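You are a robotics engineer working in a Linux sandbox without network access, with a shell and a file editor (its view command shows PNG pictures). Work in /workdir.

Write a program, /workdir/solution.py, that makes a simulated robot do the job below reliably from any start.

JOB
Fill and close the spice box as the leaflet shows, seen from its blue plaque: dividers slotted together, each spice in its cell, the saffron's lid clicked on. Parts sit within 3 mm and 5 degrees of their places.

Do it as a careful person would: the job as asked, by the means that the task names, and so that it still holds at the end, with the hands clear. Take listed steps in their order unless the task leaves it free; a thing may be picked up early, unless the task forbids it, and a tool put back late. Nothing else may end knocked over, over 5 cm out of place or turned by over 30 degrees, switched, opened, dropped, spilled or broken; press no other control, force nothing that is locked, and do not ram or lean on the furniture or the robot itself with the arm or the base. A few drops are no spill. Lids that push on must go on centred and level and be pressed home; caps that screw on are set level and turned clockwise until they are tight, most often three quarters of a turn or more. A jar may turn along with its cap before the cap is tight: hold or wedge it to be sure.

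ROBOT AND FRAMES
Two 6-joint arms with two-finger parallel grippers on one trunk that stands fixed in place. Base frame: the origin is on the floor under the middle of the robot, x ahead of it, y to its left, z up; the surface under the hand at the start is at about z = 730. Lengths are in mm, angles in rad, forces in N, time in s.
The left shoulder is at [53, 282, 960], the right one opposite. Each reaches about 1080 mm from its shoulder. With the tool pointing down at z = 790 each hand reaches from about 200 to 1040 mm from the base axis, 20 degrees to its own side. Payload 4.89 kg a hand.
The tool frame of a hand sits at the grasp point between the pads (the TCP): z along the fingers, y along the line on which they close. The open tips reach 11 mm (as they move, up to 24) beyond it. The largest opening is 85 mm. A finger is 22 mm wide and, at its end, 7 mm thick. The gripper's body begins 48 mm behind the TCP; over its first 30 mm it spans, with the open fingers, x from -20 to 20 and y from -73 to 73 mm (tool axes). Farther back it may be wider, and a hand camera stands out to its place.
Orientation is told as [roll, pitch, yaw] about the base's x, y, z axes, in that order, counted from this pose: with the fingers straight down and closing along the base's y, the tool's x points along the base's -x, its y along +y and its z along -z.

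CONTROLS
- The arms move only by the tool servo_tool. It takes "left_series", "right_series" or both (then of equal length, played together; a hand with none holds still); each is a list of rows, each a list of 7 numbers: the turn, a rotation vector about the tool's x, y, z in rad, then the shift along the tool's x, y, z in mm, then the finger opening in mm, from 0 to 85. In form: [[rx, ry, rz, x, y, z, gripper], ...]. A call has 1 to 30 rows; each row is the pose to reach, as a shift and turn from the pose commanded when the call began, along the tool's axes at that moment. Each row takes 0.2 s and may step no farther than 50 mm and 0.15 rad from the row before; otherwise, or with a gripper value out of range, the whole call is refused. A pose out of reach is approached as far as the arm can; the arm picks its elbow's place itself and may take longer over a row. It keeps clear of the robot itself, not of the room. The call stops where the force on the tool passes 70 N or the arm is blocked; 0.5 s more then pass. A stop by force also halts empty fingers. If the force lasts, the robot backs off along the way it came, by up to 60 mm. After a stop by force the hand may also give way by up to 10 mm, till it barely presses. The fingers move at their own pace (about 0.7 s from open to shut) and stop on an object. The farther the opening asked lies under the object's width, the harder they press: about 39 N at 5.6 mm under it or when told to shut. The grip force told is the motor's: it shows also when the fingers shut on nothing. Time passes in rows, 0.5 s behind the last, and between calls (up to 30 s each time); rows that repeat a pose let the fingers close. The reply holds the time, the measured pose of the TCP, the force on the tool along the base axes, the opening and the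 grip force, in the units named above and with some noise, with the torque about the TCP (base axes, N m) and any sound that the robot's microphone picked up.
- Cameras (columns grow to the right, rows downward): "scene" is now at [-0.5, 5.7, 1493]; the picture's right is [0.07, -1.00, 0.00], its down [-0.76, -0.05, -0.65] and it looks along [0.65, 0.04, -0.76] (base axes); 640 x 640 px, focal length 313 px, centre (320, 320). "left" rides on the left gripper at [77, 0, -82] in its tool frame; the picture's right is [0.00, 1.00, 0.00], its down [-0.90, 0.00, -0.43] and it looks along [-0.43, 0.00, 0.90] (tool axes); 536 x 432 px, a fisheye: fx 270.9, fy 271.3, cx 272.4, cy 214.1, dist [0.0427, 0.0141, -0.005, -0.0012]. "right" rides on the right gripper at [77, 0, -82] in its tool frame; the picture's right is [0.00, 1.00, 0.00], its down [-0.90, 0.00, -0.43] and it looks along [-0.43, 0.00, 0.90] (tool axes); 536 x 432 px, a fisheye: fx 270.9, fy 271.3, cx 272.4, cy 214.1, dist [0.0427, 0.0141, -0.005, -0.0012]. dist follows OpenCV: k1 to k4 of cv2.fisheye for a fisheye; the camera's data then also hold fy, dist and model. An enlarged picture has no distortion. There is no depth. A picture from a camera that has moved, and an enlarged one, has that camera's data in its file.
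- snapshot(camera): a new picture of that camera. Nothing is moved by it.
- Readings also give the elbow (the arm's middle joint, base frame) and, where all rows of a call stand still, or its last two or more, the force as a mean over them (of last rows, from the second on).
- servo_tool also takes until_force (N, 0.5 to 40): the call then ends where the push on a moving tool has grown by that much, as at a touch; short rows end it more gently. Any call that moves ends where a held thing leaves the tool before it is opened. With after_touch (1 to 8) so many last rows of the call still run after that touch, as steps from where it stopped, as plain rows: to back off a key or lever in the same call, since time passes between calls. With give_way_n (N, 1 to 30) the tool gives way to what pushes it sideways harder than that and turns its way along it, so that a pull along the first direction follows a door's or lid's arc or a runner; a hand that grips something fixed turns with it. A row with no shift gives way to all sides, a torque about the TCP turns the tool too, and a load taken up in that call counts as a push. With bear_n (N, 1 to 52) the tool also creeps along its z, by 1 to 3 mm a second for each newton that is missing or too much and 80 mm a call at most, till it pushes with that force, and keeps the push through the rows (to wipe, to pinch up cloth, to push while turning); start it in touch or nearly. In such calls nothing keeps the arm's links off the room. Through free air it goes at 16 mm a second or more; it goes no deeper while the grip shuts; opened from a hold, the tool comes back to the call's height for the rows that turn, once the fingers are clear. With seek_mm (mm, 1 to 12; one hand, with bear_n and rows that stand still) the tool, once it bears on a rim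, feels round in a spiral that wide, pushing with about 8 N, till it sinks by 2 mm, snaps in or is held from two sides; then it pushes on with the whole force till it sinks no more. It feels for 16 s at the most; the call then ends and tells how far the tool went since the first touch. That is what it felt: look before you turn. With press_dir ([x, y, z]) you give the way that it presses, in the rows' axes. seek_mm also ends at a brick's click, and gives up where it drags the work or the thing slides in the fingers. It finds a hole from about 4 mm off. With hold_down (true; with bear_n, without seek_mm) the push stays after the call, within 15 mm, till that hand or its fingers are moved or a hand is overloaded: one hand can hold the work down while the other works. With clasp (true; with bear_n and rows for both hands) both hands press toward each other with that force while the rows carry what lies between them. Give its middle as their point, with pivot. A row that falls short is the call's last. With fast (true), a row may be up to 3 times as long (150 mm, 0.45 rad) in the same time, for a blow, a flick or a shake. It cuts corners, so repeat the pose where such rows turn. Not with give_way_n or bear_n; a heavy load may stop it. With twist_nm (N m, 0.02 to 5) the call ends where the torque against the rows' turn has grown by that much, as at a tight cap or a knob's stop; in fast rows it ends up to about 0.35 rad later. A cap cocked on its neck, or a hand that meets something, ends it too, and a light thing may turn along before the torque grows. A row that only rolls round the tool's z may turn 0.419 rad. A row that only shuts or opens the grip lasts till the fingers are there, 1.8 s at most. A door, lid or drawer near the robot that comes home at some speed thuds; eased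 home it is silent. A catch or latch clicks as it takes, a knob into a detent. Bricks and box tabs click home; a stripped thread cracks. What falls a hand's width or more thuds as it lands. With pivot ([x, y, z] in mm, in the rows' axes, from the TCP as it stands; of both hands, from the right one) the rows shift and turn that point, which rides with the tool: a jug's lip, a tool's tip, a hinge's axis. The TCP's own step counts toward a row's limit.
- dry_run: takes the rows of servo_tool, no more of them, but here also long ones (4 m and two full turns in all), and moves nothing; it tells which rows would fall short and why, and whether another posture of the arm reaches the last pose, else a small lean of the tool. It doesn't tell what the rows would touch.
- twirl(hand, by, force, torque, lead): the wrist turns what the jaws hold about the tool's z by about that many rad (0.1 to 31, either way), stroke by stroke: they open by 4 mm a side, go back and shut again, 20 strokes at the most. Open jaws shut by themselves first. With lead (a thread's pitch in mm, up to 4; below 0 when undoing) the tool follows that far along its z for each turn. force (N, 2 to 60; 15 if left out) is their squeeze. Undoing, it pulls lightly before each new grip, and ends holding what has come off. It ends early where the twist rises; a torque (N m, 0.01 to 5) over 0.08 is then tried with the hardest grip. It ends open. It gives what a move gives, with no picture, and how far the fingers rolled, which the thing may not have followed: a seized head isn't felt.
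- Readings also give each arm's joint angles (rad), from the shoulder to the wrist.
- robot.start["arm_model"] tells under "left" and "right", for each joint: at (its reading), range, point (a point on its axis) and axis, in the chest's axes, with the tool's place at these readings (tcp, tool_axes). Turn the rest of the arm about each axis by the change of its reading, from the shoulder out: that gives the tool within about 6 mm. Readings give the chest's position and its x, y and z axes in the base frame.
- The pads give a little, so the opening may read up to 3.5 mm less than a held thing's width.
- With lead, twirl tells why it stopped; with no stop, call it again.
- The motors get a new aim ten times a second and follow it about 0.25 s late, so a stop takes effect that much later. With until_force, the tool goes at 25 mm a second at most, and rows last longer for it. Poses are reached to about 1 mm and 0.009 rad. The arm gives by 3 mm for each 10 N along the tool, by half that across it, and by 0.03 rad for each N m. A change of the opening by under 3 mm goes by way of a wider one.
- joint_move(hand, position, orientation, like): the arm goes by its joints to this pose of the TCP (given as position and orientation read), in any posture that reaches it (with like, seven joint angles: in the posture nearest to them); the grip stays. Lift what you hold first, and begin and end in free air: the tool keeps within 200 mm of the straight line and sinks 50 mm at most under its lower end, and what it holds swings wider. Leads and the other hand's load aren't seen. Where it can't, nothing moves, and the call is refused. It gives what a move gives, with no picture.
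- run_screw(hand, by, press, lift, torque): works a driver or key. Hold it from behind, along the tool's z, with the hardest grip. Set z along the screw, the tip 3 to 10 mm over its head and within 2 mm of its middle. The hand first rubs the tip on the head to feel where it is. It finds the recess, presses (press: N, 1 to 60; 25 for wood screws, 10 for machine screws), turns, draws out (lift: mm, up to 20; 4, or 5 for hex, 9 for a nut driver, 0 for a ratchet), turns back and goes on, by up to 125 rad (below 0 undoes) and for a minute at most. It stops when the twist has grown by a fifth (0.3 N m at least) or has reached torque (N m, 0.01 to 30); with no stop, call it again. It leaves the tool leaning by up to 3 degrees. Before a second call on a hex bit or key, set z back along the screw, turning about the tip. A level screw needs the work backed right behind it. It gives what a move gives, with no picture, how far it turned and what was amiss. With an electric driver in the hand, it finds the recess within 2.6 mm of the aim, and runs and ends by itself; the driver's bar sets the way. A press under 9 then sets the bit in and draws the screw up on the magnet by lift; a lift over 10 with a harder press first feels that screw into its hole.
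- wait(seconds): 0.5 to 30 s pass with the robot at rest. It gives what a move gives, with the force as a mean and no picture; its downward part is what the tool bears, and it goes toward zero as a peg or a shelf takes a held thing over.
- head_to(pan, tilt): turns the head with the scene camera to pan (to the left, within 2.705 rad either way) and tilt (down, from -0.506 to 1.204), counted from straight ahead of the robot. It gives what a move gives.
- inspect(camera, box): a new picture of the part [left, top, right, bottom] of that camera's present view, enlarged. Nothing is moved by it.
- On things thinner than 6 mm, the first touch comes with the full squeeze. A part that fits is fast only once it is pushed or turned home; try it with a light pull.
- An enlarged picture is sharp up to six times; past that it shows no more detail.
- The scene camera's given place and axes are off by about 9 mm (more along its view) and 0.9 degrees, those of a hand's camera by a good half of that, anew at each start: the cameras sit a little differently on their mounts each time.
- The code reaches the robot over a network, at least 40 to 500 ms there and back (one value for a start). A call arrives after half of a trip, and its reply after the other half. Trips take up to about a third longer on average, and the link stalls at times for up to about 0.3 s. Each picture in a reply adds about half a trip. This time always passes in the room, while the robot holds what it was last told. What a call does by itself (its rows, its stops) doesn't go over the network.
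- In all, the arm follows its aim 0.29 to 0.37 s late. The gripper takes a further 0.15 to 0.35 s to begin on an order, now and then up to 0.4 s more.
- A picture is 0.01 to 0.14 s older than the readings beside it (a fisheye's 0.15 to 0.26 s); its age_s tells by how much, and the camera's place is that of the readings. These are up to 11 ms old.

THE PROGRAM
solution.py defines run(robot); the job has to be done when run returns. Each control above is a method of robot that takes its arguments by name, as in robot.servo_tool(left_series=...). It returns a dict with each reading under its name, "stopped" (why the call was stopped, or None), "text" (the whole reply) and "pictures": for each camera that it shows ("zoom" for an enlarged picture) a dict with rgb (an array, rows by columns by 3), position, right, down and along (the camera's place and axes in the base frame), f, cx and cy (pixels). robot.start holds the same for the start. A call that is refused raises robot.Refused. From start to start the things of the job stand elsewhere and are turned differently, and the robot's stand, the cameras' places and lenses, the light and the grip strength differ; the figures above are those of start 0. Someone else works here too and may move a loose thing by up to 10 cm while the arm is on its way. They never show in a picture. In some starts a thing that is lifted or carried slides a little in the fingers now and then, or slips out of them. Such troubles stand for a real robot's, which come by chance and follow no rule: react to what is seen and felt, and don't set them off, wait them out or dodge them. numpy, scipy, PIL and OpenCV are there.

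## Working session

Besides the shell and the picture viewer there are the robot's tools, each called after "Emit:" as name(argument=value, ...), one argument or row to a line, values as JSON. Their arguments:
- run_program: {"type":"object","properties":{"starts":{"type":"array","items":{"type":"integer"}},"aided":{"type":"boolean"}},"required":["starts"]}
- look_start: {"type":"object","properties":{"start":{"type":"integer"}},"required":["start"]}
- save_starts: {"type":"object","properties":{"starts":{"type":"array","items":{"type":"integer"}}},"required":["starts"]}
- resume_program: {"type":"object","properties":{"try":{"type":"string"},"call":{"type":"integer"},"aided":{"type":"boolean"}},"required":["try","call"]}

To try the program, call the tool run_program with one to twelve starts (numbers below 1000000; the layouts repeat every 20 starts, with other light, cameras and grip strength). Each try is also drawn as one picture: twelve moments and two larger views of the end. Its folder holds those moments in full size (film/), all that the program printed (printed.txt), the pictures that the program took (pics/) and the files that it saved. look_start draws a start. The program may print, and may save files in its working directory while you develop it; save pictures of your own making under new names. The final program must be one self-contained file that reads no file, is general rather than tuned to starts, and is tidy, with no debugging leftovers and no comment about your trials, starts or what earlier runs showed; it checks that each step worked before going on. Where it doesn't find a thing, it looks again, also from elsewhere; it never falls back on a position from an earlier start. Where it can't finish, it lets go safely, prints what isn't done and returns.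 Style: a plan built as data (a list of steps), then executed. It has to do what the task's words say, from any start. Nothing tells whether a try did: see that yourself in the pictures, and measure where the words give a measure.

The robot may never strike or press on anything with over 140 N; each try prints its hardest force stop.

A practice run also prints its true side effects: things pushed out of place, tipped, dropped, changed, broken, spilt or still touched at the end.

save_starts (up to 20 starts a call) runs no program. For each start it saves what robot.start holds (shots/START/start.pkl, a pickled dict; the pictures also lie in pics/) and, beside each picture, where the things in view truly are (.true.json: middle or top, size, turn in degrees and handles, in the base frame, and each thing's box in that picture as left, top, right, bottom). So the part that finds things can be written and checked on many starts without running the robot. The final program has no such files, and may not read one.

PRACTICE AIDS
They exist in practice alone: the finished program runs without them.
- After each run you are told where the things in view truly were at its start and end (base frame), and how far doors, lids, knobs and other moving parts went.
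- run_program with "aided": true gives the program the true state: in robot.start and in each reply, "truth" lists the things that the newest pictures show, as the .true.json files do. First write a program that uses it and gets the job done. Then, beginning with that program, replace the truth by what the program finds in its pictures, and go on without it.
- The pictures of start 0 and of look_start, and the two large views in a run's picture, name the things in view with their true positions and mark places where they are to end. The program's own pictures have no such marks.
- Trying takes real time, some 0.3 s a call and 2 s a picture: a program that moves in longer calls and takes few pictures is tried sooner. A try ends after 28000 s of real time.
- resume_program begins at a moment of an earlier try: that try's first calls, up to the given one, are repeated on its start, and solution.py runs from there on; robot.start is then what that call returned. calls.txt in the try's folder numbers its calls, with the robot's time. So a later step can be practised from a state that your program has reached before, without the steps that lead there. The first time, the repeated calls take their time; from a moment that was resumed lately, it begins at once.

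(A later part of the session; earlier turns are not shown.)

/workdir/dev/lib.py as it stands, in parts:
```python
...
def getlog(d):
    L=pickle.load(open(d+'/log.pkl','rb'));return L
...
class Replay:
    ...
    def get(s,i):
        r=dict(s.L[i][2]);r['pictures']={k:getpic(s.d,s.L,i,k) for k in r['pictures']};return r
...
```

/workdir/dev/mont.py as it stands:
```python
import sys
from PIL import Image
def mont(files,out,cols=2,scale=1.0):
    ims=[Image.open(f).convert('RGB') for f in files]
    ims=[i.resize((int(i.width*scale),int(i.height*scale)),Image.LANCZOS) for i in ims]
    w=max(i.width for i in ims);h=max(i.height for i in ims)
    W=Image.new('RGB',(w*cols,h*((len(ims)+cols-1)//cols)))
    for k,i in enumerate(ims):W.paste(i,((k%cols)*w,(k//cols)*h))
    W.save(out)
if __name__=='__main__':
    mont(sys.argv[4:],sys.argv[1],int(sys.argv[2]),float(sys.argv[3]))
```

Emit:
run_program(
  starts=[72,73,74,75,76,77,78,79,80,81,82,83],
)

```text
start 72: the program ran to its end; ended at 1273 s after 545 calls; force stops 0; side effects: none; picture: runs/026_start72/film.png
truly, at the start (base frame, mm): spice box middle [710.0, 137.0, 748.0], turned -101.0 degrees; dark divider middle [506.0, 379.0, 750.0], turned -80.0 degrees; dark divider middle [535.0, 384.0, 750.0], turned -80.0 degrees; pale divider middle [565.0, 390.0, 750.0], turned -80.0 degrees; pale divider middle [595.0, 395.0, 750.0], turned -80.0 degrees; turmeric cup middle [419.0, 34.0, 753.0], turned -82.0 degrees; chilli cup middle [726.0, -156.0, 753.0], turned 153.0 degrees; cumin cup middle [409.0, -175.0, 753.0], turned 50.0 degrees; cardamom cup middle [501.0, 6.0, 753.0], turned -79.0 degrees; saffron cup middle [718.0, -237.0, 753.0], turned 175.0 degrees; salt cup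 middle [488.0, 232.0, 753.0], turned -163.0 degrees; nigella cup middle [520.0, 135.0, 753.0], turned -169.0 degrees; rose petal cup middle [663.0, -65.0, 753.0], turned -5.0 degrees; sumac cup middle [565.0, -83.0, 753.0], turned -94.0 degrees; spice box lid middle [800.0, 404.0, 761.0], turned -88.0 degrees; saffron cup lid middle [799.0, -53.0, 736.0], turned -142.0 degrees
truly, at the end (base frame, mm): spice box middle [710.0, 134.0, 748.0], turned -101.0 degrees; dark divider middle [740.0, 129.0, 752.0], turned 79.0 degrees; dark divider middle [682.0, 140.0, 752.0], turned 79.0 degrees; pale divider middle [716.0, 163.0, 752.0], turned -11.0 degrees; pale divider middle [705.0, 105.0, 752.0], turned -11.0 degrees; turmeric cup middle [662.0, 202.0, 760.0], turned -47.0 degrees; chilli cup middle [651.0, 144.0, 760.0], turned -172.0 degrees; cumin cup middle [641.0, 86.0, 760.0], turned 85.0 degrees; cardamom cup middle [720.0, 192.0, 760.0], turned -44.0 degrees; saffron cup middle [710.0, 133.0, 760.0], turned -180.0 degrees; salt cup middle [699.0, 76.0, 760.0], turned -140.0 degrees; nigella cup middle [778.0, 181.0, 760.0], turned -135.0 degrees; rose petal cup middle [768.0, 122.0, 760.0], turned 29.0 degrees; sumac cup middle [756.0, 64.0, 760.0], turned -59.0 degrees; spice box lid middle [710.0, 135.0, 791.0], turned -101.0 degrees; saffron cup lid middle [710.0, 133.0, 780.0], turned -179.0 degrees
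put the nigella in its cell: the right hand did not get to its place (None)
  letting go: the right hand did not get to its place (None)
The box is filled and closed.

start 73: the program ran to its end; ended at 1335 s after 584 calls; force stops 0; side effects: none; picture: runs/026_start73/film.png
truly, at the start (base frame, mm): spice box middle [733.0, 181.0, 748.0], turned -97.0 degrees; dark divider middle [653.0, 446.0, 750.0], turned -55.0 degrees; dark divider middle [678.0, 464.0, 750.0], turned -55.0 degrees; pale divider middle [702.0, 481.0, 750.0], turned -55.0 degrees; pale divider middle [727.0, 499.0, 750.0], turned -55.0 degrees; turmeric cup middle [807.0, -133.0, 753.0], turned -61.0 degrees; chilli cup middle [666.0, -152.0, 753.0], turned -98.0 degrees; cumin cup middle [675.0, -21.0, 753.0], turned -92.0 degrees; cardamom cup middle [508.0, 79.0, 753.0], turned -149.0 degrees; saffron cup middle [485.0, -205.0, 753.0], turned 15.0 degrees; salt cup middle [530.0, 198.0, 753.0], turned 25.0 degrees; nigella cup middle [600.0, -7.0, 753.0], turned -107.0 degrees; rose petal cup middle [417.0, 96.0, 753.0], turned 16.0 degrees; sumac cup middle [565.0, -102.0, 753.0], turned 33.0 degrees; spice box lid middle [909.0, 424.0, 761.0], turned -93.0 degrees; saffron cup lid middle [841.0, -11.0, 736.0], turned 33.0 degrees
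truly, at the end (base frame, mm): spice box middle [734.0, 181.0, 748.0], turned -97.0 degrees; dark divider middle [764.0, 178.0, 752.0], turned 83.0 degrees; dark divider middle [706.0, 185.0, 752.0], turned 83.0 degrees; pale divider middle [739.0, 210.0, 752.0], turned -7.0 degrees; pale divider middle [731.0, 152.0, 752.0], turned -7.0 degrees; turmeric cup middle [682.0, 246.0, 760.0], turned -19.0 degrees; chilli cup middle [675.0, 188.0, 760.0], turned -63.0 degrees; cumin cup middle [668.0, 129.0, 760.0], turned -54.0 degrees; cardamom cup middle [740.0, 240.0, 760.0], turned -109.0 degrees; saffron cup middle [734.0, 181.0, 760.0], turned 53.0 degrees; salt cup middle [727.0, 122.0, 760.0], turned 64.0 degrees; nigella cup middle [800.0, 232.0, 760.0], turned -69.0 degrees; rose petal cup middle [792.0, 173.0, 760.0], turned 54.0 degrees; sumac cup middle [787.0, 115.0, 760.0], turned 72.0 degrees; spice box lid middle [735.0, 181.0, 791.0], turned -97.0 degrees; saffron cup lid middle [734.0, 181.0, 780.0], turned 72.0 degrees
put the chilli in its cell: the chilli is not where it should be
close the box: the part slipped out of the fingers
The box is filled and closed.

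start 74: the program ran to its end; ended at 1140 s after 535 calls; force stops 0; side effects: none; picture: runs/026_start74/film.png
truly, at the start (base frame, mm): spice box middle [657.0, -8.0, 748.0], turned -87.0 degrees; dark divider middle [604.0, 207.0, 750.0], turned -86.0 degrees; dark divider middle [634.0, 209.0, 750.0], turned -86.0 degrees; pale divider middle [664.0, 211.0, 750.0], turned -86.0 degrees; pale divider middle [694.0, 213.0, 750.0], turned -86.0 degrees; turmeric cup middle [695.0, -432.0, 753.0], turned -44.0 degrees; chilli cup middle [544.0, -381.0, 753.0], turned 1.0 degrees; cumin cup middle [752.0, -259.0, 753.0], turned -18.0 degrees; cardamom cup middle [503.0, -122.0, 753.0], turned 99.0 degrees; saffron cup middle [795.0, -370.0, 753.0], turned -168.0 degrees; salt cup middle [469.0, 3.0, 753.0], turned -3.0 degrees; nigella cup middle [487.0, -211.0, 753.0], turned -147.0 degrees; rose petal cup middle [677.0, -175.0, 753.0], turned 141.0 degrees; sumac cup middle [631.0, -340.0, 753.0], turned -69.0 degrees; spice box lid middle [840.0, 226.0, 761.0], turned -98.0 degrees; saffron cup lid middle [812.0, -43.0, 736.0], turned 7.0 degrees
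truly, at the end (base frame, mm): spice box middle [657.0, -7.0, 748.0], turned -87.0 degrees; dark divider middle [687.0, -5.0, 752.0], turned -87.0 degrees; dark divider middle [628.0, -8.0, 752.0], turned -87.0 degrees; pale divider middle [656.0, 22.0, 752.0], turned 3.0 degrees; pale divider middle [660.0, -36.0, 752.0], turned 3.0 degrees; turmeric cup middle [595.0, 50.0, 760.0], turned -87.0 degrees; chilli cup middle [597.0, -9.0, 760.0], turned -41.0 degrees; cumin cup middle [601.0, -68.0, 760.0], turned -60.0 degrees; cardamom cup middle [654.0, 52.0, 760.0], turned 57.0 degrees; saffron cup middle [658.0, -7.0, 760.0], turned 149.0 degrees; salt cup middle [660.0, -66.0, 760.0], turned -45.0 degrees; nigella cup middle [713.0, 53.0, 760.0], turned -111.0 degrees; rose petal cup middle [715.0, -4.0, 760.0], turned 99.0 degrees; sumac cup middle [719.0, -62.0, 760.0], turned -111.0 degrees; spice box lid middle [659.0, -8.0, 791.0], turned -87.0 degrees; saffron cup lid middle [658.0, -7.0, 780.0], turned -35.0 degrees
The box is filled and closed.

start 75: the program ran to its end; ended at 1245 s after 600 calls; force stops 0; side effects: none; picture: runs/026_start75/film.png
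truly, at the start (base frame, mm): spice box middle [556.0, 87.0, 748.0], turned 98.0 degrees; dark divider middle [539.0, 345.0, 750.0], turned -95.0 degrees; dark divider middle [569.0, 343.0, 750.0], turned -95.0 degrees; pale divider middle [598.0, 340.0, 750.0], turned -95.0 degrees; pale divider middle [628.0, 338.0, 750.0], turned -95.0 degrees; turmeric cup middle [561.0, -163.0, 753.0], turned -135.0 degrees; chilli cup middle [874.0, -341.0, 753.0], turned -177.0 degrees; cumin cup middle [729.0, 9.0, 753.0], turned 86.0 degrees; cardamom cup middle [696.0, -119.0, 753.0], turned -6.0 degrees; saffron cup middle [610.0, -344.0, 753.0], turned -133.0 degrees; salt cup middle [694.0, -200.0, 753.0], turned 67.0 degrees; nigella cup middle [790.0, -259.0, 753.0], turned -75.0 degrees; rose petal cup middle [736.0, 90.0, 753.0], turned -140.0 degrees; sumac cup middle [796.0, -11.0, 753.0], turned 4.0 degrees; spice box lid middle [837.0, 327.0, 761.0], turned 109.0 degrees; saffron cup lid middle [825.0, 115.0, 736.0], turned 5.0 degrees
truly, at the end (base frame, mm): spice box middle [557.0, 88.0, 748.0], turned 98.0 degrees; dark divider middle [527.0, 84.0, 752.0], turned 98.0 degrees; dark divider middle [586.0, 92.0, 752.0], turned 98.0 degrees; pale divider middle [560.0, 58.0, 752.0], turned -172.0 degrees; pale divider middle [553.0, 117.0, 752.0], turned -172.0 degrees; turmeric cup middle [622.0, 39.0, 760.0], turned -173.0 degrees; chilli cup middle [614.0, 97.0, 760.0], turned 149.0 degrees; cumin cup middle [606.0, 155.0, 760.0], turned 49.0 degrees; cardamom cup middle [564.0, 30.0, 760.0], turned -44.0 degrees; saffron cup middle [557.0, 89.0, 760.0], turned -170.0 degrees; salt cup middle [547.0, 147.0, 760.0], turned 65.0 degrees; nigella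 cup middle [506.0, 22.0, 760.0], turned -113.0 degrees; rose petal cup middle [497.0, 79.0, 760.0], turned -116.0 degrees; sumac cup middle [490.0, 138.0, 760.0], turned -33.0 degrees; spice box lid middle [557.0, 88.0, 791.0], turned 98.0 degrees; saffron cup lid middle [557.0, 89.0, 780.0], turned -27.0 degrees
put the turmeric in its cell: the turmeric is not where it should be
The box is filled and closed.

start 76: the program ran to its end; ended at 1198 s after 600 calls; force stops 0; side effects: none; picture: runs/026_start76/film.png
truly, at the start (base frame, mm): spice box middle [719.0, 70.0, 748.0], turned -90.0 degrees; dark divider middle [607.0, 305.0, 750.0], turned -79.0 degrees; dark divider middle [636.0, 310.0, 750.0], turned -79.0 degrees; pale divider middle [665.0, 316.0, 750.0], turned -79.0 degrees; pale divider middle [695.0, 321.0, 750.0], turned -79.0 degrees; turmeric cup middle [591.0, -211.0, 753.0], turned 180.0 degrees; chilli cup middle [443.0, -241.0, 753.0], turned 125.0 degrees; cumin cup middle [819.0, -196.0, 753.0], turned 25.0 degrees; cardamom cup middle [711.0, -195.0, 753.0], turned 5.0 degrees; saffron cup middle [743.0, -295.0, 753.0], turned 168.0 degrees; salt cup middle [649.0, -91.0, 753.0], turned -116.0 degrees; nigella cup middle [551.0, 49.0, 753.0], turned 58.0 degrees; rose petal cup middle [872.0, 156.0, 753.0], turned 179.0 degrees; sumac cup middle [499.0, -47.0, 753.0], turned -111.0 degrees; spice box lid middle [908.0, 336.0, 761.0], turned 124.0 degrees; saffron cup lid middle [811.0, -114.0, 736.0], turned 97.0 degrees
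truly, at the end (base frame, mm): spice box middle [719.0, 70.0, 748.0], turned -90.0 degrees; dark divider middle [749.0, 70.0, 752.0], turned -90.0 degrees; dark divider middle [690.0, 70.0, 752.0], turned -90.0 degrees; pale divider middle [719.0, 100.0, 752.0], turned 0.0 degrees; pale divider middle [719.0, 41.0, 752.0], turned 0.0 degrees; turmeric cup middle [660.0, 129.0, 760.0], turned 140.0 degrees; chilli cup middle [659.0, 70.0, 760.0], turned 80.0 degrees; cumin cup middle [660.0, 12.0, 760.0], turned 9.0 degrees; cardamom cup middle [718.0, 129.0, 760.0], turned -40.0 degrees; saffron cup middle [718.0, 70.0, 760.0], turned 123.0 degrees; salt cup middle [719.0, 12.0, 760.0], turned -126.0 degrees; nigella cup middle [778.0, 130.0, 760.0], turned 12.0 degrees; rose petal cup middle [779.0, 70.0, 760.0], turned -166.0 degrees; sumac cup middle [776.0, 12.0, 760.0], turned -156.0 degrees; spice box lid middle [718.0, 70.0, 791.0], turned 90.0 degrees; saffron cup lid middle [718.0, 70.0, 780.0], turned 63.0 degrees
put the turmeric in its cell: the fingers shut to 0 mm, not 49 mm
The box is filled and closed.

start 77: the program ran to its end; ended at 1185 s after 572 calls; force stops 0; side effects: none; picture: runs/026_start77/film.png
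truly, at the start (base frame, mm): spice box middle [670.0, 197.0, 748.0], turned -89.0 degrees; dark divider middle [512.0, 433.0, 750.0], turned -89.0 degrees; dark divider middle [542.0, 433.0, 750.0], turned -89.0 degrees; pale divider middle [572.0, 434.0, 750.0], turned -89.0 degrees; pale divider middle [602.0, 434.0, 750.0], turned -89.0 degrees; turmeric cup middle [570.0, 41.0, 753.0], turned -81.0 degrees; chilli cup middle [606.0, -112.0, 753.0], turned -80.0 degrees; cumin cup middle [683.0, -141.0, 753.0], turned -87.0 degrees; cardamom cup middle [475.0, 257.0, 753.0], turned -4.0 degrees; saffron cup middle [839.0, -202.0, 753.0], turned 90.0 degrees; salt cup middle [734.0, -30.0, 753.0], turned -44.0 degrees; nigella cup middle [567.0, -205.0, 753.0], turned -34.0 degrees; rose petal cup middle [823.0, 38.0, 753.0], turned 116.0 degrees; sumac cup middle [426.0, -90.0, 753.0], turned 121.0 degrees; spice box lid middle [811.0, 428.0, 761.0], turned -84.0 degrees; saffron cup lid middle [838.0, 174.0, 736.0], turned 92.0 degrees
truly, at the end (base frame, mm): spice box middle [669.0, 197.0, 748.0], turned -88.0 degrees; dark divider middle [699.0, 198.0, 752.0], turned -88.0 degrees; dark divider middle [640.0, 196.0, 752.0], turned -88.0 degrees; pale divider middle [669.0, 227.0, 752.0], turned 2.0 degrees; pale divider middle [671.0, 168.0, 752.0], turned 2.0 degrees; turmeric cup middle [609.0, 254.0, 760.0], turned -57.0 degrees; chilli cup middle [609.0, 196.0, 760.0], turned -123.0 degrees; cumin cup middle [611.0, 137.0, 760.0], turned -130.0 degrees; cardamom cup middle [668.0, 257.0, 760.0], turned -47.0 degrees; saffron cup middle [670.0, 197.0, 760.0], turned 46.0 degrees; salt cup middle [670.0, 139.0, 760.0], turned -87.0 degrees; nigella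 cup middle [726.0, 258.0, 760.0], turned -81.0 degrees; rose petal cup middle [728.0, 199.0, 760.0], turned 72.0 degrees; sumac cup middle [729.0, 140.0, 760.0], turned 78.0 degrees; spice box lid middle [670.0, 196.0, 791.0], turned -88.0 degrees; saffron cup lid middle [670.0, 197.0, 780.0], turned 49.0 degrees
put the nigella in its cell: the nigella is not where it should be
The box is filled and closed.

start 78: the program ran to its end; ended at 1108 s after 511 calls; force stops 0; side effects: none; picture: runs/026_start78/film.png
truly, at the start (base frame, mm): spice box middle [654.0, 127.0, 748.0], turned -8.0 degrees; dark divider middle [480.0, 400.0, 750.0], turned -86.0 degrees; dark divider middle [510.0, 402.0, 750.0], turned -86.0 degrees; pale divider middle [540.0, 404.0, 750.0], turned -86.0 degrees; pale divider middle [570.0, 407.0, 750.0], turned -86.0 degrees; turmeric cup middle [828.0, -277.0, 753.0], turned -93.0 degrees; chilli cup middle [782.0, -150.0, 753.0], turned 156.0 degrees; cumin cup middle [484.0, -147.0, 753.0], turned 105.0 degrees; cardamom cup middle [407.0, 87.0, 753.0], turned -1.0 degrees; saffron cup middle [702.0, -41.0, 753.0], turned 70.0 degrees; salt cup middle [579.0, -76.0, 753.0], turned 24.0 degrees; nigella cup middle [402.0, -18.0, 753.0], turned 68.0 degrees; rose petal cup middle [538.0, -253.0, 753.0], turned 22.0 degrees; sumac cup middle [741.0, -278.0, 753.0], turned 108.0 degrees; spice box lid middle [769.0, 403.0, 761.0], turned -89.0 degrees; saffron cup lid middle [687.0, -136.0, 736.0], turned 178.0 degrees
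truly, at the end (base frame, mm): spice box middle [654.0, 127.0, 748.0], turned -8.0 degrees; dark divider middle [658.0, 156.0, 752.0], turned -8.0 degrees; dark divider middle [650.0, 98.0, 752.0], turned -8.0 degrees; pale divider middle [625.0, 131.0, 752.0], turned 82.0 degrees; pale divider middle [683.0, 123.0, 752.0], turned 82.0 degrees; turmeric cup middle [586.0, 76.0, 760.0], turned -56.0 degrees; chilli cup middle [644.0, 68.0, 760.0], turned -168.0 degrees; cumin cup middle [703.0, 59.0, 760.0], turned 141.0 degrees; cardamom cup middle [595.0, 135.0, 760.0], turned 36.0 degrees; saffron cup middle [653.0, 127.0, 760.0], turned 78.0 degrees; salt cup middle [712.0, 118.0, 760.0], turned 61.0 degrees; nigella cup middle [603.0, 193.0, 760.0], turned 104.0 degrees; rose petal cup middle [662.0, 186.0, 760.0], turned 58.0 degrees; sumac cup middle [721.0, 176.0, 760.0], turned 145.0 degrees; spice box lid middle [654.0, 127.0, 791.0], turned -98.0 degrees; saffron cup lid middle [653.0, 127.0, 780.0], turned -145.0 degrees
The box is filled and closed.

start 79: the program ran to its end; ended at 1271 s after 588 calls; force stops 0; side effects: none; picture: runs/026_start79/film.png
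truly, at the start (base frame, mm): spice box middle [720.0, 52.0, 748.0], turned -89.0 degrees; dark divider middle [601.0, 361.0, 750.0], turned -96.0 degrees; dark divider middle [630.0, 358.0, 750.0], turned -96.0 degrees; pale divider middle [660.0, 355.0, 750.0], turned -96.0 degrees; pale divider middle [690.0, 352.0, 750.0], turned -96.0 degrees; turmeric cup middle [706.0, -292.0, 753.0], turned -56.0 degrees; chilli cup middle [922.0, -294.0, 753.0], turned 143.0 degrees; cumin cup middle [693.0, -129.0, 753.0], turned 142.0 degrees; cardamom cup middle [560.0, 180.0, 753.0], turned -58.0 degrees; saffron cup middle [794.0, -110.0, 753.0], turned 72.0 degrees; salt cup middle [449.0, -44.0, 753.0], turned 175.0 degrees; nigella cup middle [526.0, -157.0, 753.0], turned -174.0 degrees; rose petal cup middle [574.0, -11.0, 753.0], turned -97.0 degrees; sumac cup middle [538.0, 70.0, 753.0], turned 83.0 degrees; spice box lid middle [930.0, 336.0, 761.0], turned -60.0 degrees; saffron cup lid middle [874.0, -6.0, 736.0], turned -91.0 degrees
truly, at the end (base frame, mm): spice box middle [716.0, 52.0, 748.0], turned -89.0 degrees; dark divider middle [746.0, 52.0, 752.0], turned 91.0 degrees; dark divider middle [687.0, 51.0, 752.0], turned 91.0 degrees; pale divider middle [716.0, 81.0, 752.0], turned -179.0 degrees; pale divider middle [717.0, 22.0, 752.0], turned -179.0 degrees; turmeric cup middle [656.0, 110.0, 760.0], turned -100.0 degrees; chilli cup middle [657.0, 51.0, 760.0], turned 99.0 degrees; cumin cup middle [658.0, -8.0, 760.0], turned 99.0 degrees; cardamom cup middle [715.0, 112.0, 760.0], turned -101.0 degrees; saffron cup middle [717.0, 52.0, 760.0], turned 57.0 degrees; salt cup middle [716.0, -7.0, 760.0], turned 131.0 degrees; nigella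 cup middle [774.0, 113.0, 760.0], turned 142.0 degrees; rose petal cup middle [776.0, 53.0, 760.0], turned -142.0 degrees; sumac cup middle [777.0, -6.0, 760.0], turned 38.0 degrees; spice box lid middle [717.0, 51.0, 791.0], turned -89.0 degrees; saffron cup lid middle [717.0, 52.0, 780.0], turned -135.0 degrees
The box is filled and closed.

start 80: the program ran to its end; ended at 1165 s after 574 calls; force stops 0; side effects: none; picture: runs/026_start80/film.png
truly, at the start (base frame, mm): spice box middle [619.0, 70.0, 748.0], turned -90.0 degrees; dark divider middle [423.0, 343.0, 750.0], turned -129.0 degrees; dark divider middle [447.0, 324.0, 750.0], turned -129.0 degrees; pale divider middle [470.0, 305.0, 750.0], turned -129.0 degrees; pale divider middle [494.0, 287.0, 750.0], turned -129.0 degrees; turmeric cup middle [597.0, -240.0, 753.0], turned 123.0 degrees; chilli cup middle [593.0, -316.0, 753.0], turned 83.0 degrees; cumin cup middle [446.0, -164.0, 753.0], turned 38.0 degrees; cardamom cup middle [544.0, -104.0, 753.0], turned -25.0 degrees; saffron cup middle [498.0, -242.0, 753.0], turned -6.0 degrees; salt cup middle [725.0, -104.0, 753.0], turned 179.0 degrees; nigella cup middle [445.0, 116.0, 753.0], turned 5.0 degrees; rose petal cup middle [766.0, 175.0, 753.0], turned -20.0 degrees; sumac cup middle [672.0, -174.0, 753.0], turned -5.0 degrees; spice box lid middle [810.0, 358.0, 761.0], turned -87.0 degrees; saffron cup lid middle [718.0, -289.0, 736.0], turned 111.0 degrees
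truly, at the end (base frame, mm): spice box middle [619.0, 71.0, 748.0], turned -90.0 degrees; dark divider middle [649.0, 71.0, 752.0], turned 90.0 degrees; dark divider middle [590.0, 71.0, 752.0], turned 91.0 degrees; pale divider middle [619.0, 100.0, 752.0], turned 180.0 degrees; pale divider middle [619.0, 41.0, 752.0], turned -179.0 degrees; turmeric cup middle [559.0, 131.0, 760.0], turned 78.0 degrees; chilli cup middle [560.0, 70.0, 760.0], turned 94.0 degrees; cumin cup middle [559.0, 12.0, 760.0], turned -7.0 degrees; cardamom cup middle [619.0, 130.0, 760.0], turned 2.0 degrees; saffron cup middle [619.0, 70.0, 760.0], turned -51.0 degrees; salt cup middle [619.0, 12.0, 760.0], turned 134.0 degrees; nigella cup middle [677.0, 131.0, 760.0], turned -39.0 degrees; rose petal cup middle [677.0, 72.0, 760.0], turned -65.0 degrees; sumac cup middle [678.0, 13.0, 760.0], turned -50.0 degrees; spice box lid middle [619.0, 71.0, 791.0], turned -90.0 degrees; saffron cup lid middle [619.0, 70.0, 780.0], turned 66.0 degrees
put the cardamom in its cell: the cardamom is not where it should be
The box is filled and closed.

start 81: the program ran to its end; ended at 1084 s after 547 calls; force stops 0; side effects: none; picture: runs/026_start81/film.png
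truly, at the start (base frame, mm): spice box middle [658.0, 77.0, 748.0], turned -86.0 degrees; dark divider middle [601.0, 347.0, 750.0], turned -110.0 degrees; dark divider middle [629.0, 337.0, 750.0], turned -110.0 degrees; pale divider middle [657.0, 327.0, 750.0], turned -110.0 degrees; pale divider middle [686.0, 316.0, 750.0], turned -110.0 degrees; turmeric cup middle [490.0, -159.0, 753.0], turned 152.0 degrees; chilli cup middle [813.0, -126.0, 753.0], turned 100.0 degrees; cumin cup middle [728.0, -263.0, 753.0], turned -58.0 degrees; cardamom cup middle [630.0, -217.0, 753.0], turned 111.0 degrees; saffron cup middle [626.0, -93.0, 753.0], turned 96.0 degrees; salt cup middle [478.0, -68.0, 753.0], turned 153.0 degrees; nigella cup middle [497.0, 122.0, 753.0], turned -89.0 degrees; rose petal cup middle [421.0, -246.0, 753.0], turned -179.0 degrees; sumac cup middle [716.0, -134.0, 753.0], turned -180.0 degrees; spice box lid middle [864.0, 354.0, 761.0], turned -10.0 degrees; saffron cup lid middle [825.0, 69.0, 736.0], turned -67.0 degrees
truly, at the end (base frame, mm): spice box middle [656.0, 76.0, 748.0], turned -86.0 degrees; dark divider middle [686.0, 78.0, 752.0], turned 94.0 degrees; dark divider middle [628.0, 74.0, 752.0], turned 94.0 degrees; pale divider middle [654.0, 105.0, 752.0], turned -176.0 degrees; pale divider middle [659.0, 47.0, 752.0], turned -176.0 degrees; turmeric cup middle [593.0, 132.0, 760.0], turned 111.0 degrees; chilli cup middle [598.0, 73.0, 760.0], turned 59.0 degrees; cumin cup middle [602.0, 13.0, 760.0], turned -98.0 degrees; cardamom cup middle [651.0, 135.0, 760.0], turned 70.0 degrees; saffron cup middle [657.0, 77.0, 760.0], turned 67.0 degrees; salt cup middle [661.0, 18.0, 760.0], turned 118.0 degrees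; nigella cup middle [712.0, 140.0, 760.0], turned -130.0 degrees; rose petal cup middle [715.0, 81.0, 760.0], turned 140.0 degrees; sumac cup middle [720.0, 22.0, 760.0], turned 140.0 degrees; spice box lid middle [657.0, 77.0, 791.0], turned 5.0 degrees; saffron cup lid middle [657.0, 77.0, 780.0], turned -110.0 degrees
The box is filled and closed.

start 82: the program ran to its end; ended at 1173 s after 525 calls; force stops 0; side effects: none; picture: runs/026_start82/film.png
truly, at the start (base frame, mm): spice box middle [509.0, 26.0, 748.0], turned -119.0 degrees; dark divider middle [571.0, 335.0, 750.0], turned -106.0 degrees; dark divider middle [600.0, 327.0, 750.0], turned -106.0 degrees; pale divider middle [629.0, 318.0, 750.0], turned -106.0 degrees; pale divider middle [658.0, 310.0, 750.0], turned -106.0 degrees; turmeric cup middle [817.0, -175.0, 753.0], turned 34.0 degrees; chilli cup middle [777.0, -44.0, 753.0], turned 138.0 degrees; cumin cup middle [706.0, 68.0, 753.0], turned -34.0 degrees; cardamom cup middle [726.0, -129.0, 753.0], turned -1.0 degrees; saffron cup middle [786.0, 42.0, 753.0], turned 78.0 degrees; salt cup middle [629.0, -226.0, 753.0], turned -24.0 degrees; nigella cup middle [728.0, -199.0, 753.0], turned -13.0 degrees; rose petal cup middle [713.0, 169.0, 753.0], turned -144.0 degrees; sumac cup middle [441.0, -300.0, 753.0], turned -105.0 degrees; spice box lid middle [887.0, 358.0, 761.0], turned -81.0 degrees; saffron cup lid middle [835.0, 132.0, 736.0], turned -89.0 degrees
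truly, at the end (base frame, mm): spice box middle [508.0, 28.0, 748.0], turned -120.0 degrees; dark divider middle [534.0, 13.0, 752.0], turned -119.0 degrees; dark divider middle [483.0, 42.0, 752.0], turned -120.0 degrees; pale divider middle [523.0, 53.0, 752.0], turned 150.0 degrees; pale divider middle [494.0, 1.0, 752.0], turned 150.0 degrees; turmeric cup middle [486.0, 108.0, 760.0], turned 50.0 degrees; chilli cup middle [457.0, 56.0, 760.0], turned 154.0 degrees; cumin cup middle [428.0, 5.0, 760.0], turned -19.0 degrees; cardamom cup middle [538.0, 78.0, 760.0], turned 15.0 degrees; saffron cup middle [508.0, 27.0, 760.0], turned 76.0 degrees; salt cup middle [478.0, -25.0, 760.0], turned -8.0 degrees; nigella cup middle [589.0, 49.0, 760.0], turned 49.0 degrees; rose petal cup middle [560.0, -2.0, 760.0], turned -129.0 degrees; sumac cup middle [531.0, -54.0, 760.0], turned -89.0 degrees; spice box lid middle [508.0, 28.0, 791.0], turned -120.0 degrees; saffron cup lid middle [508.0, 27.0, 780.0], turned -74.0 degrees
The box is filled and closed.

start 83: the program ran to its end; ended at 1197 s after 586 calls; force stops 0; side effects: none; picture: runs/026_start83/film.png
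truly, at the start (base frame, mm): spice box middle [574.0, -27.0, 748.0], turned -92.0 degrees; dark divider middle [442.0, 244.0, 750.0], turned -111.0 degrees; dark divider middle [470.0, 234.0, 750.0], turned -111.0 degrees; pale divider middle [498.0, 223.0, 750.0], turned -111.0 degrees; pale divider middle [526.0, 212.0, 750.0], turned -111.0 degrees; turmeric cup middle [407.0, -352.0, 753.0], turned 80.0 degrees; chilli cup middle [409.0, -140.0, 753.0], turned -13.0 degrees; cumin cup middle [689.0, -279.0, 753.0], turned 0.0 degrees; cardamom cup middle [405.0, -44.0, 753.0], turned 132.0 degrees; saffron cup middle [507.0, -397.0, 753.0], turned -72.0 degrees; salt cup middle [590.0, -216.0, 753.0], turned 71.0 degrees; nigella cup middle [511.0, -309.0, 753.0], turned -97.0 degrees; rose petal cup middle [705.0, -170.0, 753.0], turned -177.0 degrees; sumac cup middle [322.0, -149.0, 753.0], turned 160.0 degrees; spice box lid middle [728.0, 217.0, 761.0], turned -170.0 degrees; saffron cup lid middle [725.0, 30.0, 736.0], turned 80.0 degrees
truly, at the end (base frame, mm): spice box middle [572.0, -30.0, 748.0], turned -92.0 degrees; dark divider middle [602.0, -31.0, 752.0], turned -92.0 degrees; dark divider middle [543.0, -29.0, 752.0], turned -92.0 degrees; pale divider middle [574.0, 0.0, 752.0], turned 178.0 degrees; pale divider middle [571.0, -59.0, 752.0], turned 178.0 degrees; turmeric cup middle [514.0, 31.0, 760.0], turned 123.0 degrees; chilli cup middle [513.0, -29.0, 760.0], turned 30.0 degrees; cumin cup middle [511.0, -88.0, 760.0], turned 43.0 degrees; cardamom cup middle [574.0, 29.0, 760.0], turned 175.0 degrees; saffron cup middle [572.0, -30.0, 760.0], turned -28.0 degrees; salt cup middle [570.0, -90.0, 760.0], turned 114.0 degrees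; nigella cup middle [633.0, 27.0, 760.0], turned -71.0 degrees; rose petal cup middle [631.0, -33.0, 760.0], turned 171.0 degrees; sumac cup middle [629.0, -92.0, 760.0], turned -157.0 degrees; spice box lid middle [572.0, -30.0, 791.0], turned 178.0 degrees; saffron cup lid middle [572.0, -30.0, 780.0], turned 44.0 degrees
put the rose in its cell: the hand met something on its way down
The box is filled and closed.
```

```bash
cd /workdir && cat > dev/check.py <<'EOF'
"""usage: python3 dev/check.py < file with lines: start: box x y yaw | 4 dividers x y z yaw | 9 cups x y z | lid x y z yaw | cap x y z"""
import sys,re,numpy as np
CELLS={"turmeric":(-1,1),"chilli":(-1,0),"cumin":(-1,-1),"cardamom":(0,1),"saffron":(0,0),"salt":(0,-1),"nigella":(1,1),"rose":(1,0),"sumac":(1,-1)}
for line in sys.stdin:
    if not line.strip(): continue
    tag,rest=line.split(':')
    box,div,cups,lid,cap=[np.array(p.split(),float) for p in rest.split('|')]
    div=div.reshape(4,2);cups=cups.reshape(9,2)
    c=div.mean(0);yaw=np.radians(box[2]+90)
    A=np.array([[np.cos(yaw),-np.sin(yaw)],[np.sin(yaw),np.cos(yaw)]])
    out=[]
    for cc in (c,box[:2]):
        e=[np.linalg.norm((p-cc)@A-59.1*np.array(k)) for p,k in zip(cups,CELLS.values())]
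        out.append(f'cups max {max(e):.1f} ({list(CELLS)[int(np.argmax(e))]})')
    d=(div-c)@A
    print(tag,out,'div',np.round(d,0).tolist(),'lid',round(np.linalg.norm(lid[:2]-c),1),'cap-saffron',round(np.linalg.norm(cap[:2]-cups[4]),1))
EOF
python3 dev/check.py <<'EOF'
72: 710 134 -101 | 740 129 682 140 716 163 705 105 | 662 202 651 144 641 86 720 192 710 133 699 76 778 181 768 122 756 64 | 710 135 | 710 133
73: 734 181 -97 | 764 178 706 185 739 210 731 152 | 682 246 675 188 668 129 740 240 734 181 727 122 800 232 792 173 787 115 | 735 181 | 734 181
74: 657 -7 -87 | 687 -5 628 -8 656 22 660 -36 | 595 50 597 -9 601 -68 654 52 658 -7 660 -66 713 53 715 -4 719 -62 | 659 -8 | 658 -7
75: 557 88 98 | 527 84 586 92 560 58 553 117 | 622 39 614 97 606 155 564 30 557 89 547 147 506 22 497 79 490 138 | 557 88 | 557 89
76: 719 70 -90 | 749 70 690 70 719 100 719 41 | 660 129 659 70 660 12 718 129 718 70 719 12 778 130 779 70 776 12 | 718 70 | 718 70
77: 669 197 -88 | 699 198 640 196 669 227 671 168 | 609 254 609 196 611 137 668 257 670 197 670 139 726 258 728 199 729 140 | 670 196 | 670 197
78: 654 127 -8 | 658 156 650 98 625 131 683 123 | 586 76 644 68 703 59 595 135 653 127 712 118 603 193 662 186 721 176 | 654 127 | 653 127
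79: 716 52 -89 | 746 52 687 51 716 81 717 22 | 656 110 657 51 658 -8 715 112 717 52 716 -7 774 113 776 53 777 -6 | 717 51 | 717 52
80: 619 71 -90 | 649 71 590 71 619 100 619 41 | 559 131 560 70 559 12 619 130 619 70 619 12 677 131 677 72 678 13 | 619 71 | 619 70
81: 656 76 -86 | 686 78 628 74 654 105 659 47 | 593 132 598 73 602 13 651 135 657 77 661 18 712 140 715 81 720 22 | 657 77 | 657 77
82: 508 28 -120 | 534 13 483 42 523 53 494 1 | 486 108 457 56 428 5 538 78 508 27 478 -25 589 49 560 -2 531 -54 | 508 28 | 508 27
83: 572 -30 -92 | 602 -31 543 -29 574 0 571 -59 | 514 31 513 -29 511 -88 574 29 572 -30 570 -90 633 27 631 -33 629 -92 | 572 -30 | 572 -30
EOF
for s in 72 73 76 83; do echo == $s; grep -n -B8 -A6 TROUBLE runs/026_start$s/dbg.txt | cut -c1-220 | head -70; done
```

```text
72 ['cups max 2.5 (turmeric)', 'cups max 1.8 (turmeric)'] div [[30.0, 0.0], [-29.0, 0.0], [-0.0, 29.0], [-0.0, -30.0]] lid 1.1 cap-saffron 0.0
73 ['cups max 2.2 (cardamom)', 'cups max 1.5 (sumac)'] div [[29.0, 0.0], [-29.0, 0.0], [0.0, 29.0], [-0.0, -30.0]] lid 0.2 cap-saffron 0.0
74 ['cups max 2.5 (nigella)', 'cups max 2.1 (nigella)'] div [[29.0, 0.0], [-30.0, 0.0], [-0.0, 29.0], [1.0, -29.0]] lid 1.8 cap-saffron 0.0
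75 ['cups max 2.0 (turmeric)', 'cups max 2.2 (turmeric)'] div [[30.0, -0.0], [-30.0, -0.0], [1.0, 30.0], [-1.0, -29.0]] lid 0.6 cap-saffron 0.0
76 ['cups max 2.5 (sumac)', 'cups max 2.4 (sumac)'] div [[30.0, -0.0], [-29.0, -0.0], [-0.0, 30.0], [-0.0, -29.0]] lid 1.3 cap-saffron 0.0
77 ['cups max 2.0 (salt)', 'cups max 1.5 (cumin)'] div [[29.0, -0.0], [-30.0, -0.0], [0.0, 30.0], [0.0, -29.0]] lid 1.3 cap-saffron 0.0
78 ['cups max 1.8 (chilli)', 'cups max 1.8 (chilli)'] div [[29.0, 0.0], [-29.0, -0.0], [-0.0, 29.0], [0.0, -29.0]] lid 0.0 cap-saffron 0.0
79 ['cups max 1.6 (salt)', 'cups max 1.0 (salt)'] div [[30.0, -0.0], [-30.0, 0.0], [0.0, 30.0], [-0.0, -30.0]] lid 0.7 cap-saffron 0.0
80 ['cups max 1.8 (rose)', 'cups max 1.5 (rose)'] div [[30.0, 0.0], [-29.0, 0.0], [-0.0, 29.0], [-0.0, -30.0]] lid 0.4 cap-saffron 0.0
81 ['cups max 1.6 (cardamom)', 'cups max 1.5 (nigella)'] div [[29.0, -0.0], [-29.0, 0.0], [-1.0, 29.0], [0.0, -29.0]] lid 1.0 cap-saffron 0.0
82 ['cups max 1.4 (salt)', 'cups max 1.9 (salt)'] div [[29.0, 0.0], [-29.0, 0.0], [-0.0, 30.0], [1.0, -30.0]] lid 0.9 cap-saffron 0.0
83 ['cups max 1.5 (turmeric)', 'cups max 1.1 (chilli)'] div [[30.0, -0.0], [-30.0, -0.0], [0.0, 30.0], [-0.0, -29.0]] lid 0.6 cap-saffron 0.0
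== 72
265-#234    play right 5 {} None [767.94 122.20 791.18 0.595 0.0000 -0.0020] 0.20 0.00 59.30 
266-#235    play right 4 {} None [767.14 121.90 819.78 0.595 0.0000 -0.0020] 0.60 0.03 59.30 
267-#236    play right 7 {} None [769.84 121.40 859.88 0.595 0.0000 -0.0020] -0.20 0.03 85.10 
268-#237    centre [767.57 122.32 783.00] [-0.200 -0.200 0.0000] 0.95
269-#238 CHECK cup [-0.200 -0.200 0.0000]
270-#238 STEP put the nigella in its cell 0
271-#239    play right 7 {} None [767.29 119.39 963.84 0.595 -0.0050 -0.0040] -0.10 -0.03 85.10 
272-#240    play right 1 {} None [765.89 119.19 971.44 0.595 -0.0110 -0.0020] -0.10 -0.00 85.10 
273:#240 TROUBLE the right hand did not get to its place (None) 
274-#241    play right 5 {} None [765.79 119.19 971.44 0.595 -0.0110 -0.0020] 0.60 -0.03 85.10 
275-#242    play right 4 {} None [764.59 118.89 978.54 0.595 -0.0170 -0.0050] -0.60 0.00 85.10 
276-#243    play right 3 {} None [764.09 118.09 984.94 0.595 -0.0190 -0.0060] 0.40 0.00 85.10 
277:#243 TROUBLE the right hand did not get to its place (None) 
278-#243 STEP put the nigella in its cell 1
279-#244    play right 22 {} None [470.09 -450.01 1056.94 0.0020 0.0040 0.0020] -0.70 -0.01 85.10 
280-#245    play left 8 {} None [512.37 254.01 980.24 -0.0030 0.0020 0.0020] -0.60 0.02 85.20 
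281-#246    play left 26 {'until_force': 4} None [534.47 132.51 937.24 -0.0030 0.0020 0.0020] -0.70 -0.00 85.20 
282-#247    play left 2 {} None [534.47 132.61 937.24 -0.0030 0.0020 0.0000] -0.40 -0.00 85.20 
283-#248    disc [519.79 133.66 776.00 23.59] (1.00)
== 73
428-#383    play left 8 {} None [675.96 -25.53 901.74 0.0020 -0.0020 0.0000] -0.70 -0.01 85.30 
429-#384    play left 26 {'until_force': 4} None [681.36 -150.73 937.54 0.0020 -0.0020 0.0000] -0.90 0.02 85.30 
430-#385    play left 2 {} None [681.36 -151.13 937.64 0.0020 -0.0020 0.0000] 1.00 0.03 85.30 
431-#386    disc [664.67 -151.64 776.00 23.96] (0.92)
432-#386 pick chilli [664.67 -151.64 776.00] left 0.00 0.67 0.00
433-#387    play left 22 {'until_force': 4} None [665.50 -151.13 829.57 0.0020 -0.0020 0.0000] -0.90 0.00 85.30 
434-#388    play left 2 {} None [665.70 -150.93 829.87 0.0020 -0.0020 0.0000] -0.70 -0.01 85.30 
435-#389    centre [664.67 -151.64 776.00] [1.000 -6.80 0.0000] 0.10
436:#389 TROUBLE the chilli is not where it should be 
437-#390    play left 5 {} None [665.68 -150.85 829.85 0.0020 -0.0020 0.0000] -0.60 0.01 85.30 
438-#391    play left 4 {} None [665.58 -150.75 859.15 0.0020 -0.0020 0.0000] -0.40 -0.03 85.30 
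439-#392    play left 1 {} None [665.58 -150.95 879.75 0.0020 -0.0020 0.0000] 0.00 -0.02 85.30 
440-#392 STEP put the chilli in its cell 1
441-#393    play left 13 {'until_force': 4} None [681.18 -150.05 936.85 0.0020 -0.0020 0.0000] -0.20 -0.03 85.30 
442-#394    play left 2 {} None [681.18 -150.05 937.15 0.0020 -0.0020 0.0000] -0.50 -0.02 85.30 
--
589-#527    lid [-2.256 2.171 0.0165 0.0007 -0.0013 0.0078] 0.99
590-#528    play left 4 {} None [907.00 424.78 859.87 -0.0420 -0.0020 0.0050] 0.10 -0.02 48.00 
591-#529    play left 4 {} None [905.50 423.58 824.77 -0.0420 0.0000 0.0050] 0.60 0.00 48.00 
592-#530    play left 3 {} None [907.30 424.18 825.87 -0.0420 -0.0020 -0.0040] -0.70 -0.01 48.00 
593-#531    play left 8 {'until_force': 4} None [909.30 424.48 795.97 -0.0420 -0.0020 -0.0040] 0.90 0.02 48.00 
594-#532    play left 5 {} None [909.30 424.48 796.17 -0.0400 -0.0020 -0.0050] 0.00 0.02 25.50 
595-#532 held lid [1.614 -0.543 27.35]
596-#533    play left 7 {} None [909.80 424.68 867.47 -0.0420 -0.0030 -0.0030] -0.20 0.03 0.20 
597:#533 TROUBLE the part slipped out of the fingers 
598-#534    play left 5 {} None [909.70 424.68 867.27 -0.0420 -0.0020 -0.0030] 0.20 -0.02 11.00 
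599-#535    play left 4 {} None [909.60 424.48 896.87 -0.0420 -0.0020 -0.0030] -0.40 0.02 11.00 
600-#535 STEP close the box 1
601-#536    play left 7 {} None [915.20 422.78 976.57 -0.0030 0.0050 0.0020] 0.40 0.02 84.70 
602-#538    play left 7 {} None [915.92 422.68 898.87 -0.0030 0.100 0.0000] -0.10 -0.02 84.70 
603-#539    lid [-0.463 0.746 0.0201 0.0004 -0.0002 -0.0002] 1.00
== 76
476-#425    play right 2 {} None [589.12 -212.07 830.63 0.0060 0.0000 0.0000] 0.00 -0.02 84.80 
477-#426    centre [592.08 -212.28 776.00] [1.000 0.700 0.0000] 0.94
478-#428    play right 1 {} None [589.13 -212.12 830.64 0.0040 -0.0020 0.0000] -0.30 -0.02 60.70 
479-#429    play right 5 {'until_force': 4} None [589.13 -212.42 805.24 0.0040 0.0000 0.0000] 0.40 0.02 60.70 
480-#430    play right 2 {} None [589.23 -212.42 805.44 0.0040 -0.0020 0.0000] -1.20 -0.03 60.70 
481-#431    play right 3 {} None [592.53 -211.52 805.34 -0.0040 0.0000 0.0000] -0.90 -0.00 60.70 
482-#432    play right 6 {'until_force': 4} None [592.83 -211.02 784.94 -0.0050 0.0000 0.0000] 0.80 0.03 60.70 
483-#433    play right 5 {} None [592.93 -211.02 784.64 -0.0050 0.0000 0.0000] -0.20 -0.02 0.10 
484:#433 TROUBLE the fingers shut to 0 mm, not 49 mm 
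485-#434    play right 5 {} None [592.93 -211.02 784.64 -0.0050 0.0000 0.0000] -0.30 0.00 10.70 
486-#435    play right 4 {} None [593.63 -211.12 813.94 -0.0040 -0.0020 0.0000] 0.60 0.02 10.70 
487-#436    play right 5 {} None [594.23 -210.32 880.54 -0.0050 -0.0020 0.0000] 0.30 0.01 10.70 
488-#436 STEP put the turmeric in its cell 1
489-#437    play right 1 {} None [593.83 -210.12 880.44 0.0020 0.0000 0.0000] 0.40 -0.02 84.70 
490-#438    play right 12 {'until_force': 4} None [607.23 -211.42 937.84 0.0020 0.0000 0.0000] 0.30 0.01 84.70 
== 83
238-#206    play right 22 {'until_force': 4} None [705.87 -172.03 830.31 0.0000 -0.0020 -0.0050] 0.70 0.01 85.20 
239-#207    play right 2 {} None [705.97 -172.03 830.51 0.0000 -0.0020 -0.0050] 0.30 0.01 85.20 
240-#208    centre [706.52 -170.12 776.00] [1.000 0.1000 0.0000] 0.90
241-#210    play right 1 {} None [706.05 -172.10 830.52 0.0000 -0.0020 -0.0050] -0.10 -0.04 61.10 
242-#211    play right 5 {'until_force': 4} None [706.15 -172.10 805.52 0.0000 -0.0020 -0.0050] -0.40 0.01 61.10 
243-#212    play right 2 {} None [706.25 -172.10 805.72 0.0000 -0.0020 -0.0050] -0.50 -0.00 61.10 
244-#213    play right 3 {} None [707.45 -170.50 805.82 0.0000 -0.0020 0.0040] -0.40 0.03 61.10 
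245-#214    play right 6 {'until_force': 4} stopped in row 6  touch [708.55 -169.60 789.72 0.0000 -0.0020 0.0040] 0.80 0.00 61.10 
246:#214 TROUBLE the hand met something on its way down 
247-#215    play right 5 {} None [708.55 -169.60 789.72 0.0000 -0.0020 0.0040] -0.10 -0.00 72.30 
248-#216    play right 4 {} None [707.55 -169.90 820.02 0.0000 -0.0040 0.0040] 0.20 -0.01 72.30 
249-#217    play right 5 {} None [707.05 -170.00 879.82 0.0000 -0.0020 0.0040] 0.60 -0.01 72.30 
250-#217 STEP put the rose in its cell 1
251-#218    play right 13 {} None [705.95 -169.50 879.32 1.300 0.0040 -0.0020] -0.10 0.01 85.20 
252-#219    play right 12 {'until_force': 4} None [710.25 -154.50 937.62 1.300 0.0040 -0.0040] 0.00 0.01 85.20 
```

```bash
cd /workdir && cat dev/show.py; for s in 60 61 62 64 66 70; do echo == $s; cat runs/025_start$s/printed.txt | cut -c1-200; done; python3 - <<'EOF'
import sys;sys.path.insert(0,'dev')
from lib import *
L=getlog('runs/025_start60')
print([t for t in L[-5][2].get('truth',[])][:3] if isinstance(L[-5][2],dict) else L[-5])
for i,e in enumerate(L):
    if e[0]=='snapshot' and L[i-1][0]=='snapshot': print(i, [ (t['name'],t['centre'],t.get('tilt')) for t in e[2]['truth'] if t.get('tilt')]); last=e
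print([t for t in last[2]['truth'] if t.get('tilt')][0])
EOF
```

```text
import sys
sys.path.insert(0,'/workdir/dev')
from lib import *
from mont import mont
d=sys.argv[1];L=getlog(d)
cols=int(sys.argv[2]);sc=float(sys.argv[3])
mont([picfile(d,L,int(i)) for i in sys.argv[4:]],'/workdir/tmp/m.png',cols,sc)
== 60
sumac [([624.0, 14.0, 761.0], 90)]
rose [([690.0, 274.0, 753.0], 180)]
nigella [([575.0, 82.0, 790.0], 0)]
salt [([623.0, -61.0, 754.0], 90)]
saffron [([486.0, -230.0, 753.0], 0)]
cardamom [([561.0, 10.0, 771.0], 43)]
cumin [([624.0, 69.0, 772.0], 43)]
chilli [([514.0, -127.0, 753.0], 180)]
drop turmeric: the turmeric is not where it should be
cap [([642.0, -288.0, 736.0], 0)]
The box is filled and closed.
== 61
sumac [([666.0, 24.0, 774.0], 47)]
drop rose: the rose is not where it should be
nigella [([656.0, 79.0, 760.0], 0)]
salt [([616.0, 47.0, 790.0], 0)]
saffron [([597.0, 138.0, 772.0], 131)]
cardamom [([618.0, -135.0, 753.0], 0)]
cumin [([640.0, -50.0, 753.0], 0)]
chilli [([768.0, -108.0, 753.0], 0)]
turmeric [([552.0, -111.0, 753.0], 0)]
cap [([659.0, 71.0, 784.0], 23)]
The box is filled and closed.
== 62
sumac [([437.0, -277.0, 753.0], 0)]
rose [([640.0, 163.0, 753.0], 0)]
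nigella [([700.0, -185.0, 753.0], 0)]
salt [([531.0, -53.0, 772.0], 48)]
saffron [([617.0, -37.0, 753.0], 180)]
cardamom [([601.0, -132.0, 753.0], 0)]
cumin [([700.0, 67.0, 753.0], 0)]
chilli [([632.0, -44.0, 799.0], 0)]
turmeric [([599.0, -242.0, 753.0], 180)]
cap [([598.0, 108.0, 753.0], 137)]
The box is filled and closed.
== 64
sumac [([583.0, -75.0, 754.0], 90)]
rose [([511.0, 113.0, 772.0], 48)]
nigella [([573.0, 113.0, 772.0], 44)]
salt [([631.0, 55.0, 761.0], 90)]
saffron [([624.0, -226.0, 753.0], 0)]
cardamom [([447.0, 80.0, 753.0], 0)]
cumin [([390.0, -143.0, 753.0], 0)]
chilli [([574.0, 58.0, 761.0], 90)]
turmeric [([747.0, -43.0, 754.0], 90)]
cap [([622.0, 45.0, 783.0], 24)]
The box is filled and closed.
== 66
sumac [([494.0, -158.0, 753.0], 0)]
rose [([672.0, 81.0, 754.0], 90)]
nigella [([580.0, 171.0, 753.0], 0)]
salt [([493.0, 138.0, 771.0], 43)]
saffron [([562.0, -229.0, 753.0], 0)]
cardamom [([484.0, 253.0, 772.0], 48)]
cumin [([642.0, -137.0, 753.0], 0)]
chilli [([432.0, 188.0, 761.0], 90)]
turmeric [([368.0, 188.0, 761.0], 90)]
cap [([620.0, 38.0, 736.0], 0)]
The box is filled and closed.
== 70
sumac [([572.0, -280.0, 753.0], 0)]
rose [([493.0, -86.0, 753.0], 0)]
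nigella [([509.0, -229.0, 753.0], 0)]
salt [([516.0, 81.0, 760.0], 0)]
saffron [([759.0, -321.0, 753.0], 0)]
cardamom [([613.0, -227.0, 753.0], 0)]
cumin [([615.0, -148.0, 754.0], 90)]
chilli [([393.0, -65.0, 754.0], 90)]
turmeric [([517.0, 64.0, 806.0], 0)]
cap [([666.0, 34.0, 736.0], 0)]
The box is filled and closed.
[{'name': 'spice box', 'centre': [620.0, 69.0, 748.0], 'size': [199.0, 200.0, 37.0], 'yaw': -90.0, 'tilt': 0, 'foot_top_z': [730.0, 767.0]}, {'name': 'dark divider', 'centre': [650.0, 69.0, 752.0], 'size': [179.0, 5.0, 30.0], 'yaw': -90.0, 'tilt': 0, 'foot_top_z': [737.0, 767.0]}, {'name': 'dark divider', 'centre': [591.0, 69.0, 752.0], 'size': [179.0, 5.0, 30.0], 'yaw': -90.0, 'tilt': 0, 'foot_top_z': [737.0, 767.0]}]
186 [('sumac cup', [624.0, 14.0, 761.0], 90)]
210 [('rose petal cup', [690.0, 274.0, 753.0], 180), ('sumac cup', [624.0, 14.0, 761.0], 90)]
232 [('rose petal cup', [690.0, 274.0, 753.0], 180), ('sumac cup', [624.0, 14.0, 761.0], 90)]
255 [('salt cup', [623.0, -61.0, 754.0], 90), ('rose petal cup', [690.0, 274.0, 753.0], 180), ('sumac cup', [624.0, 14.0, 761.0], 90)]
277 [('salt cup', [623.0, -61.0, 754.0], 90), ('rose petal cup', [690.0, 274.0, 753.0], 180), ('sumac cup', [624.0, 14.0, 761.0], 90)]
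298 [('cardamom cup', [561.0, 10.0, 771.0], 43), ('salt cup', [623.0, -61.0, 754.0], 90), ('rose petal cup', [690.0, 274.0, 753.0], 180), ('sumac cup', [622.0, 14.0, 761.0], 90)]
320 [('pale divider', [620.0, 99.0, 752.0], 1), ('cumin cup', [624.0, 69.0, 772.0], 43), ('cardamom cup', [561.0, 10.0, 772.0], 43), ('salt cup', [623.0, -61.0, 754.0], 90), ('nigella cup', [565.0, 133.0, 761.0], 90), ('rose petal cup', [690.0, 274.0, 753.0], 180), ('sumac cup', [624.0, 14.0, 761.0], 90)]
345 [('pale divider', [620.0, 99.0, 752.0], 1), ('chilli cup', [514.0, -127.0, 753.0], 180), ('cumin cup', [624.0, 69.0, 772.0], 43), ('cardamom cup', [561.0, 10.0, 772.0], 43), ('salt cup', [624.0, -62.0, 754.0], 90), ('nigella cup', [565.0, 133.0, 761.0], 90), ('rose petal cup', [690.0, 274.0, 753.0], 180), ('sumac cup', [624.0, 14.0, 761.0], 90)]
380 [('pale divider', [620.0, 99.0, 752.0], 1), ('chilli cup', [514.0, -127.0, 753.0], 180), ('cumin cup', [624.0, 69.0, 772.0], 43), ('cardamom cup', [561.0, 10.0, 772.0], 43), ('salt cup', [624.0, -62.0, 754.0], 90), ('nigella cup', [565.0, 133.0, 761.0], 90), ('rose petal cup', [690.0, 274.0, 753.0], 180), ('sumac cup', [624.0, 14.0, 761.0], 90)]
{'name': 'pale divider', 'centre': [620.0, 99.0, 752.0], 'size': [179.0, 5.0, 30.0], 'yaw': -180.0, 'tilt': 1, 'foot_top_z': [737.0, 767.0]}
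```

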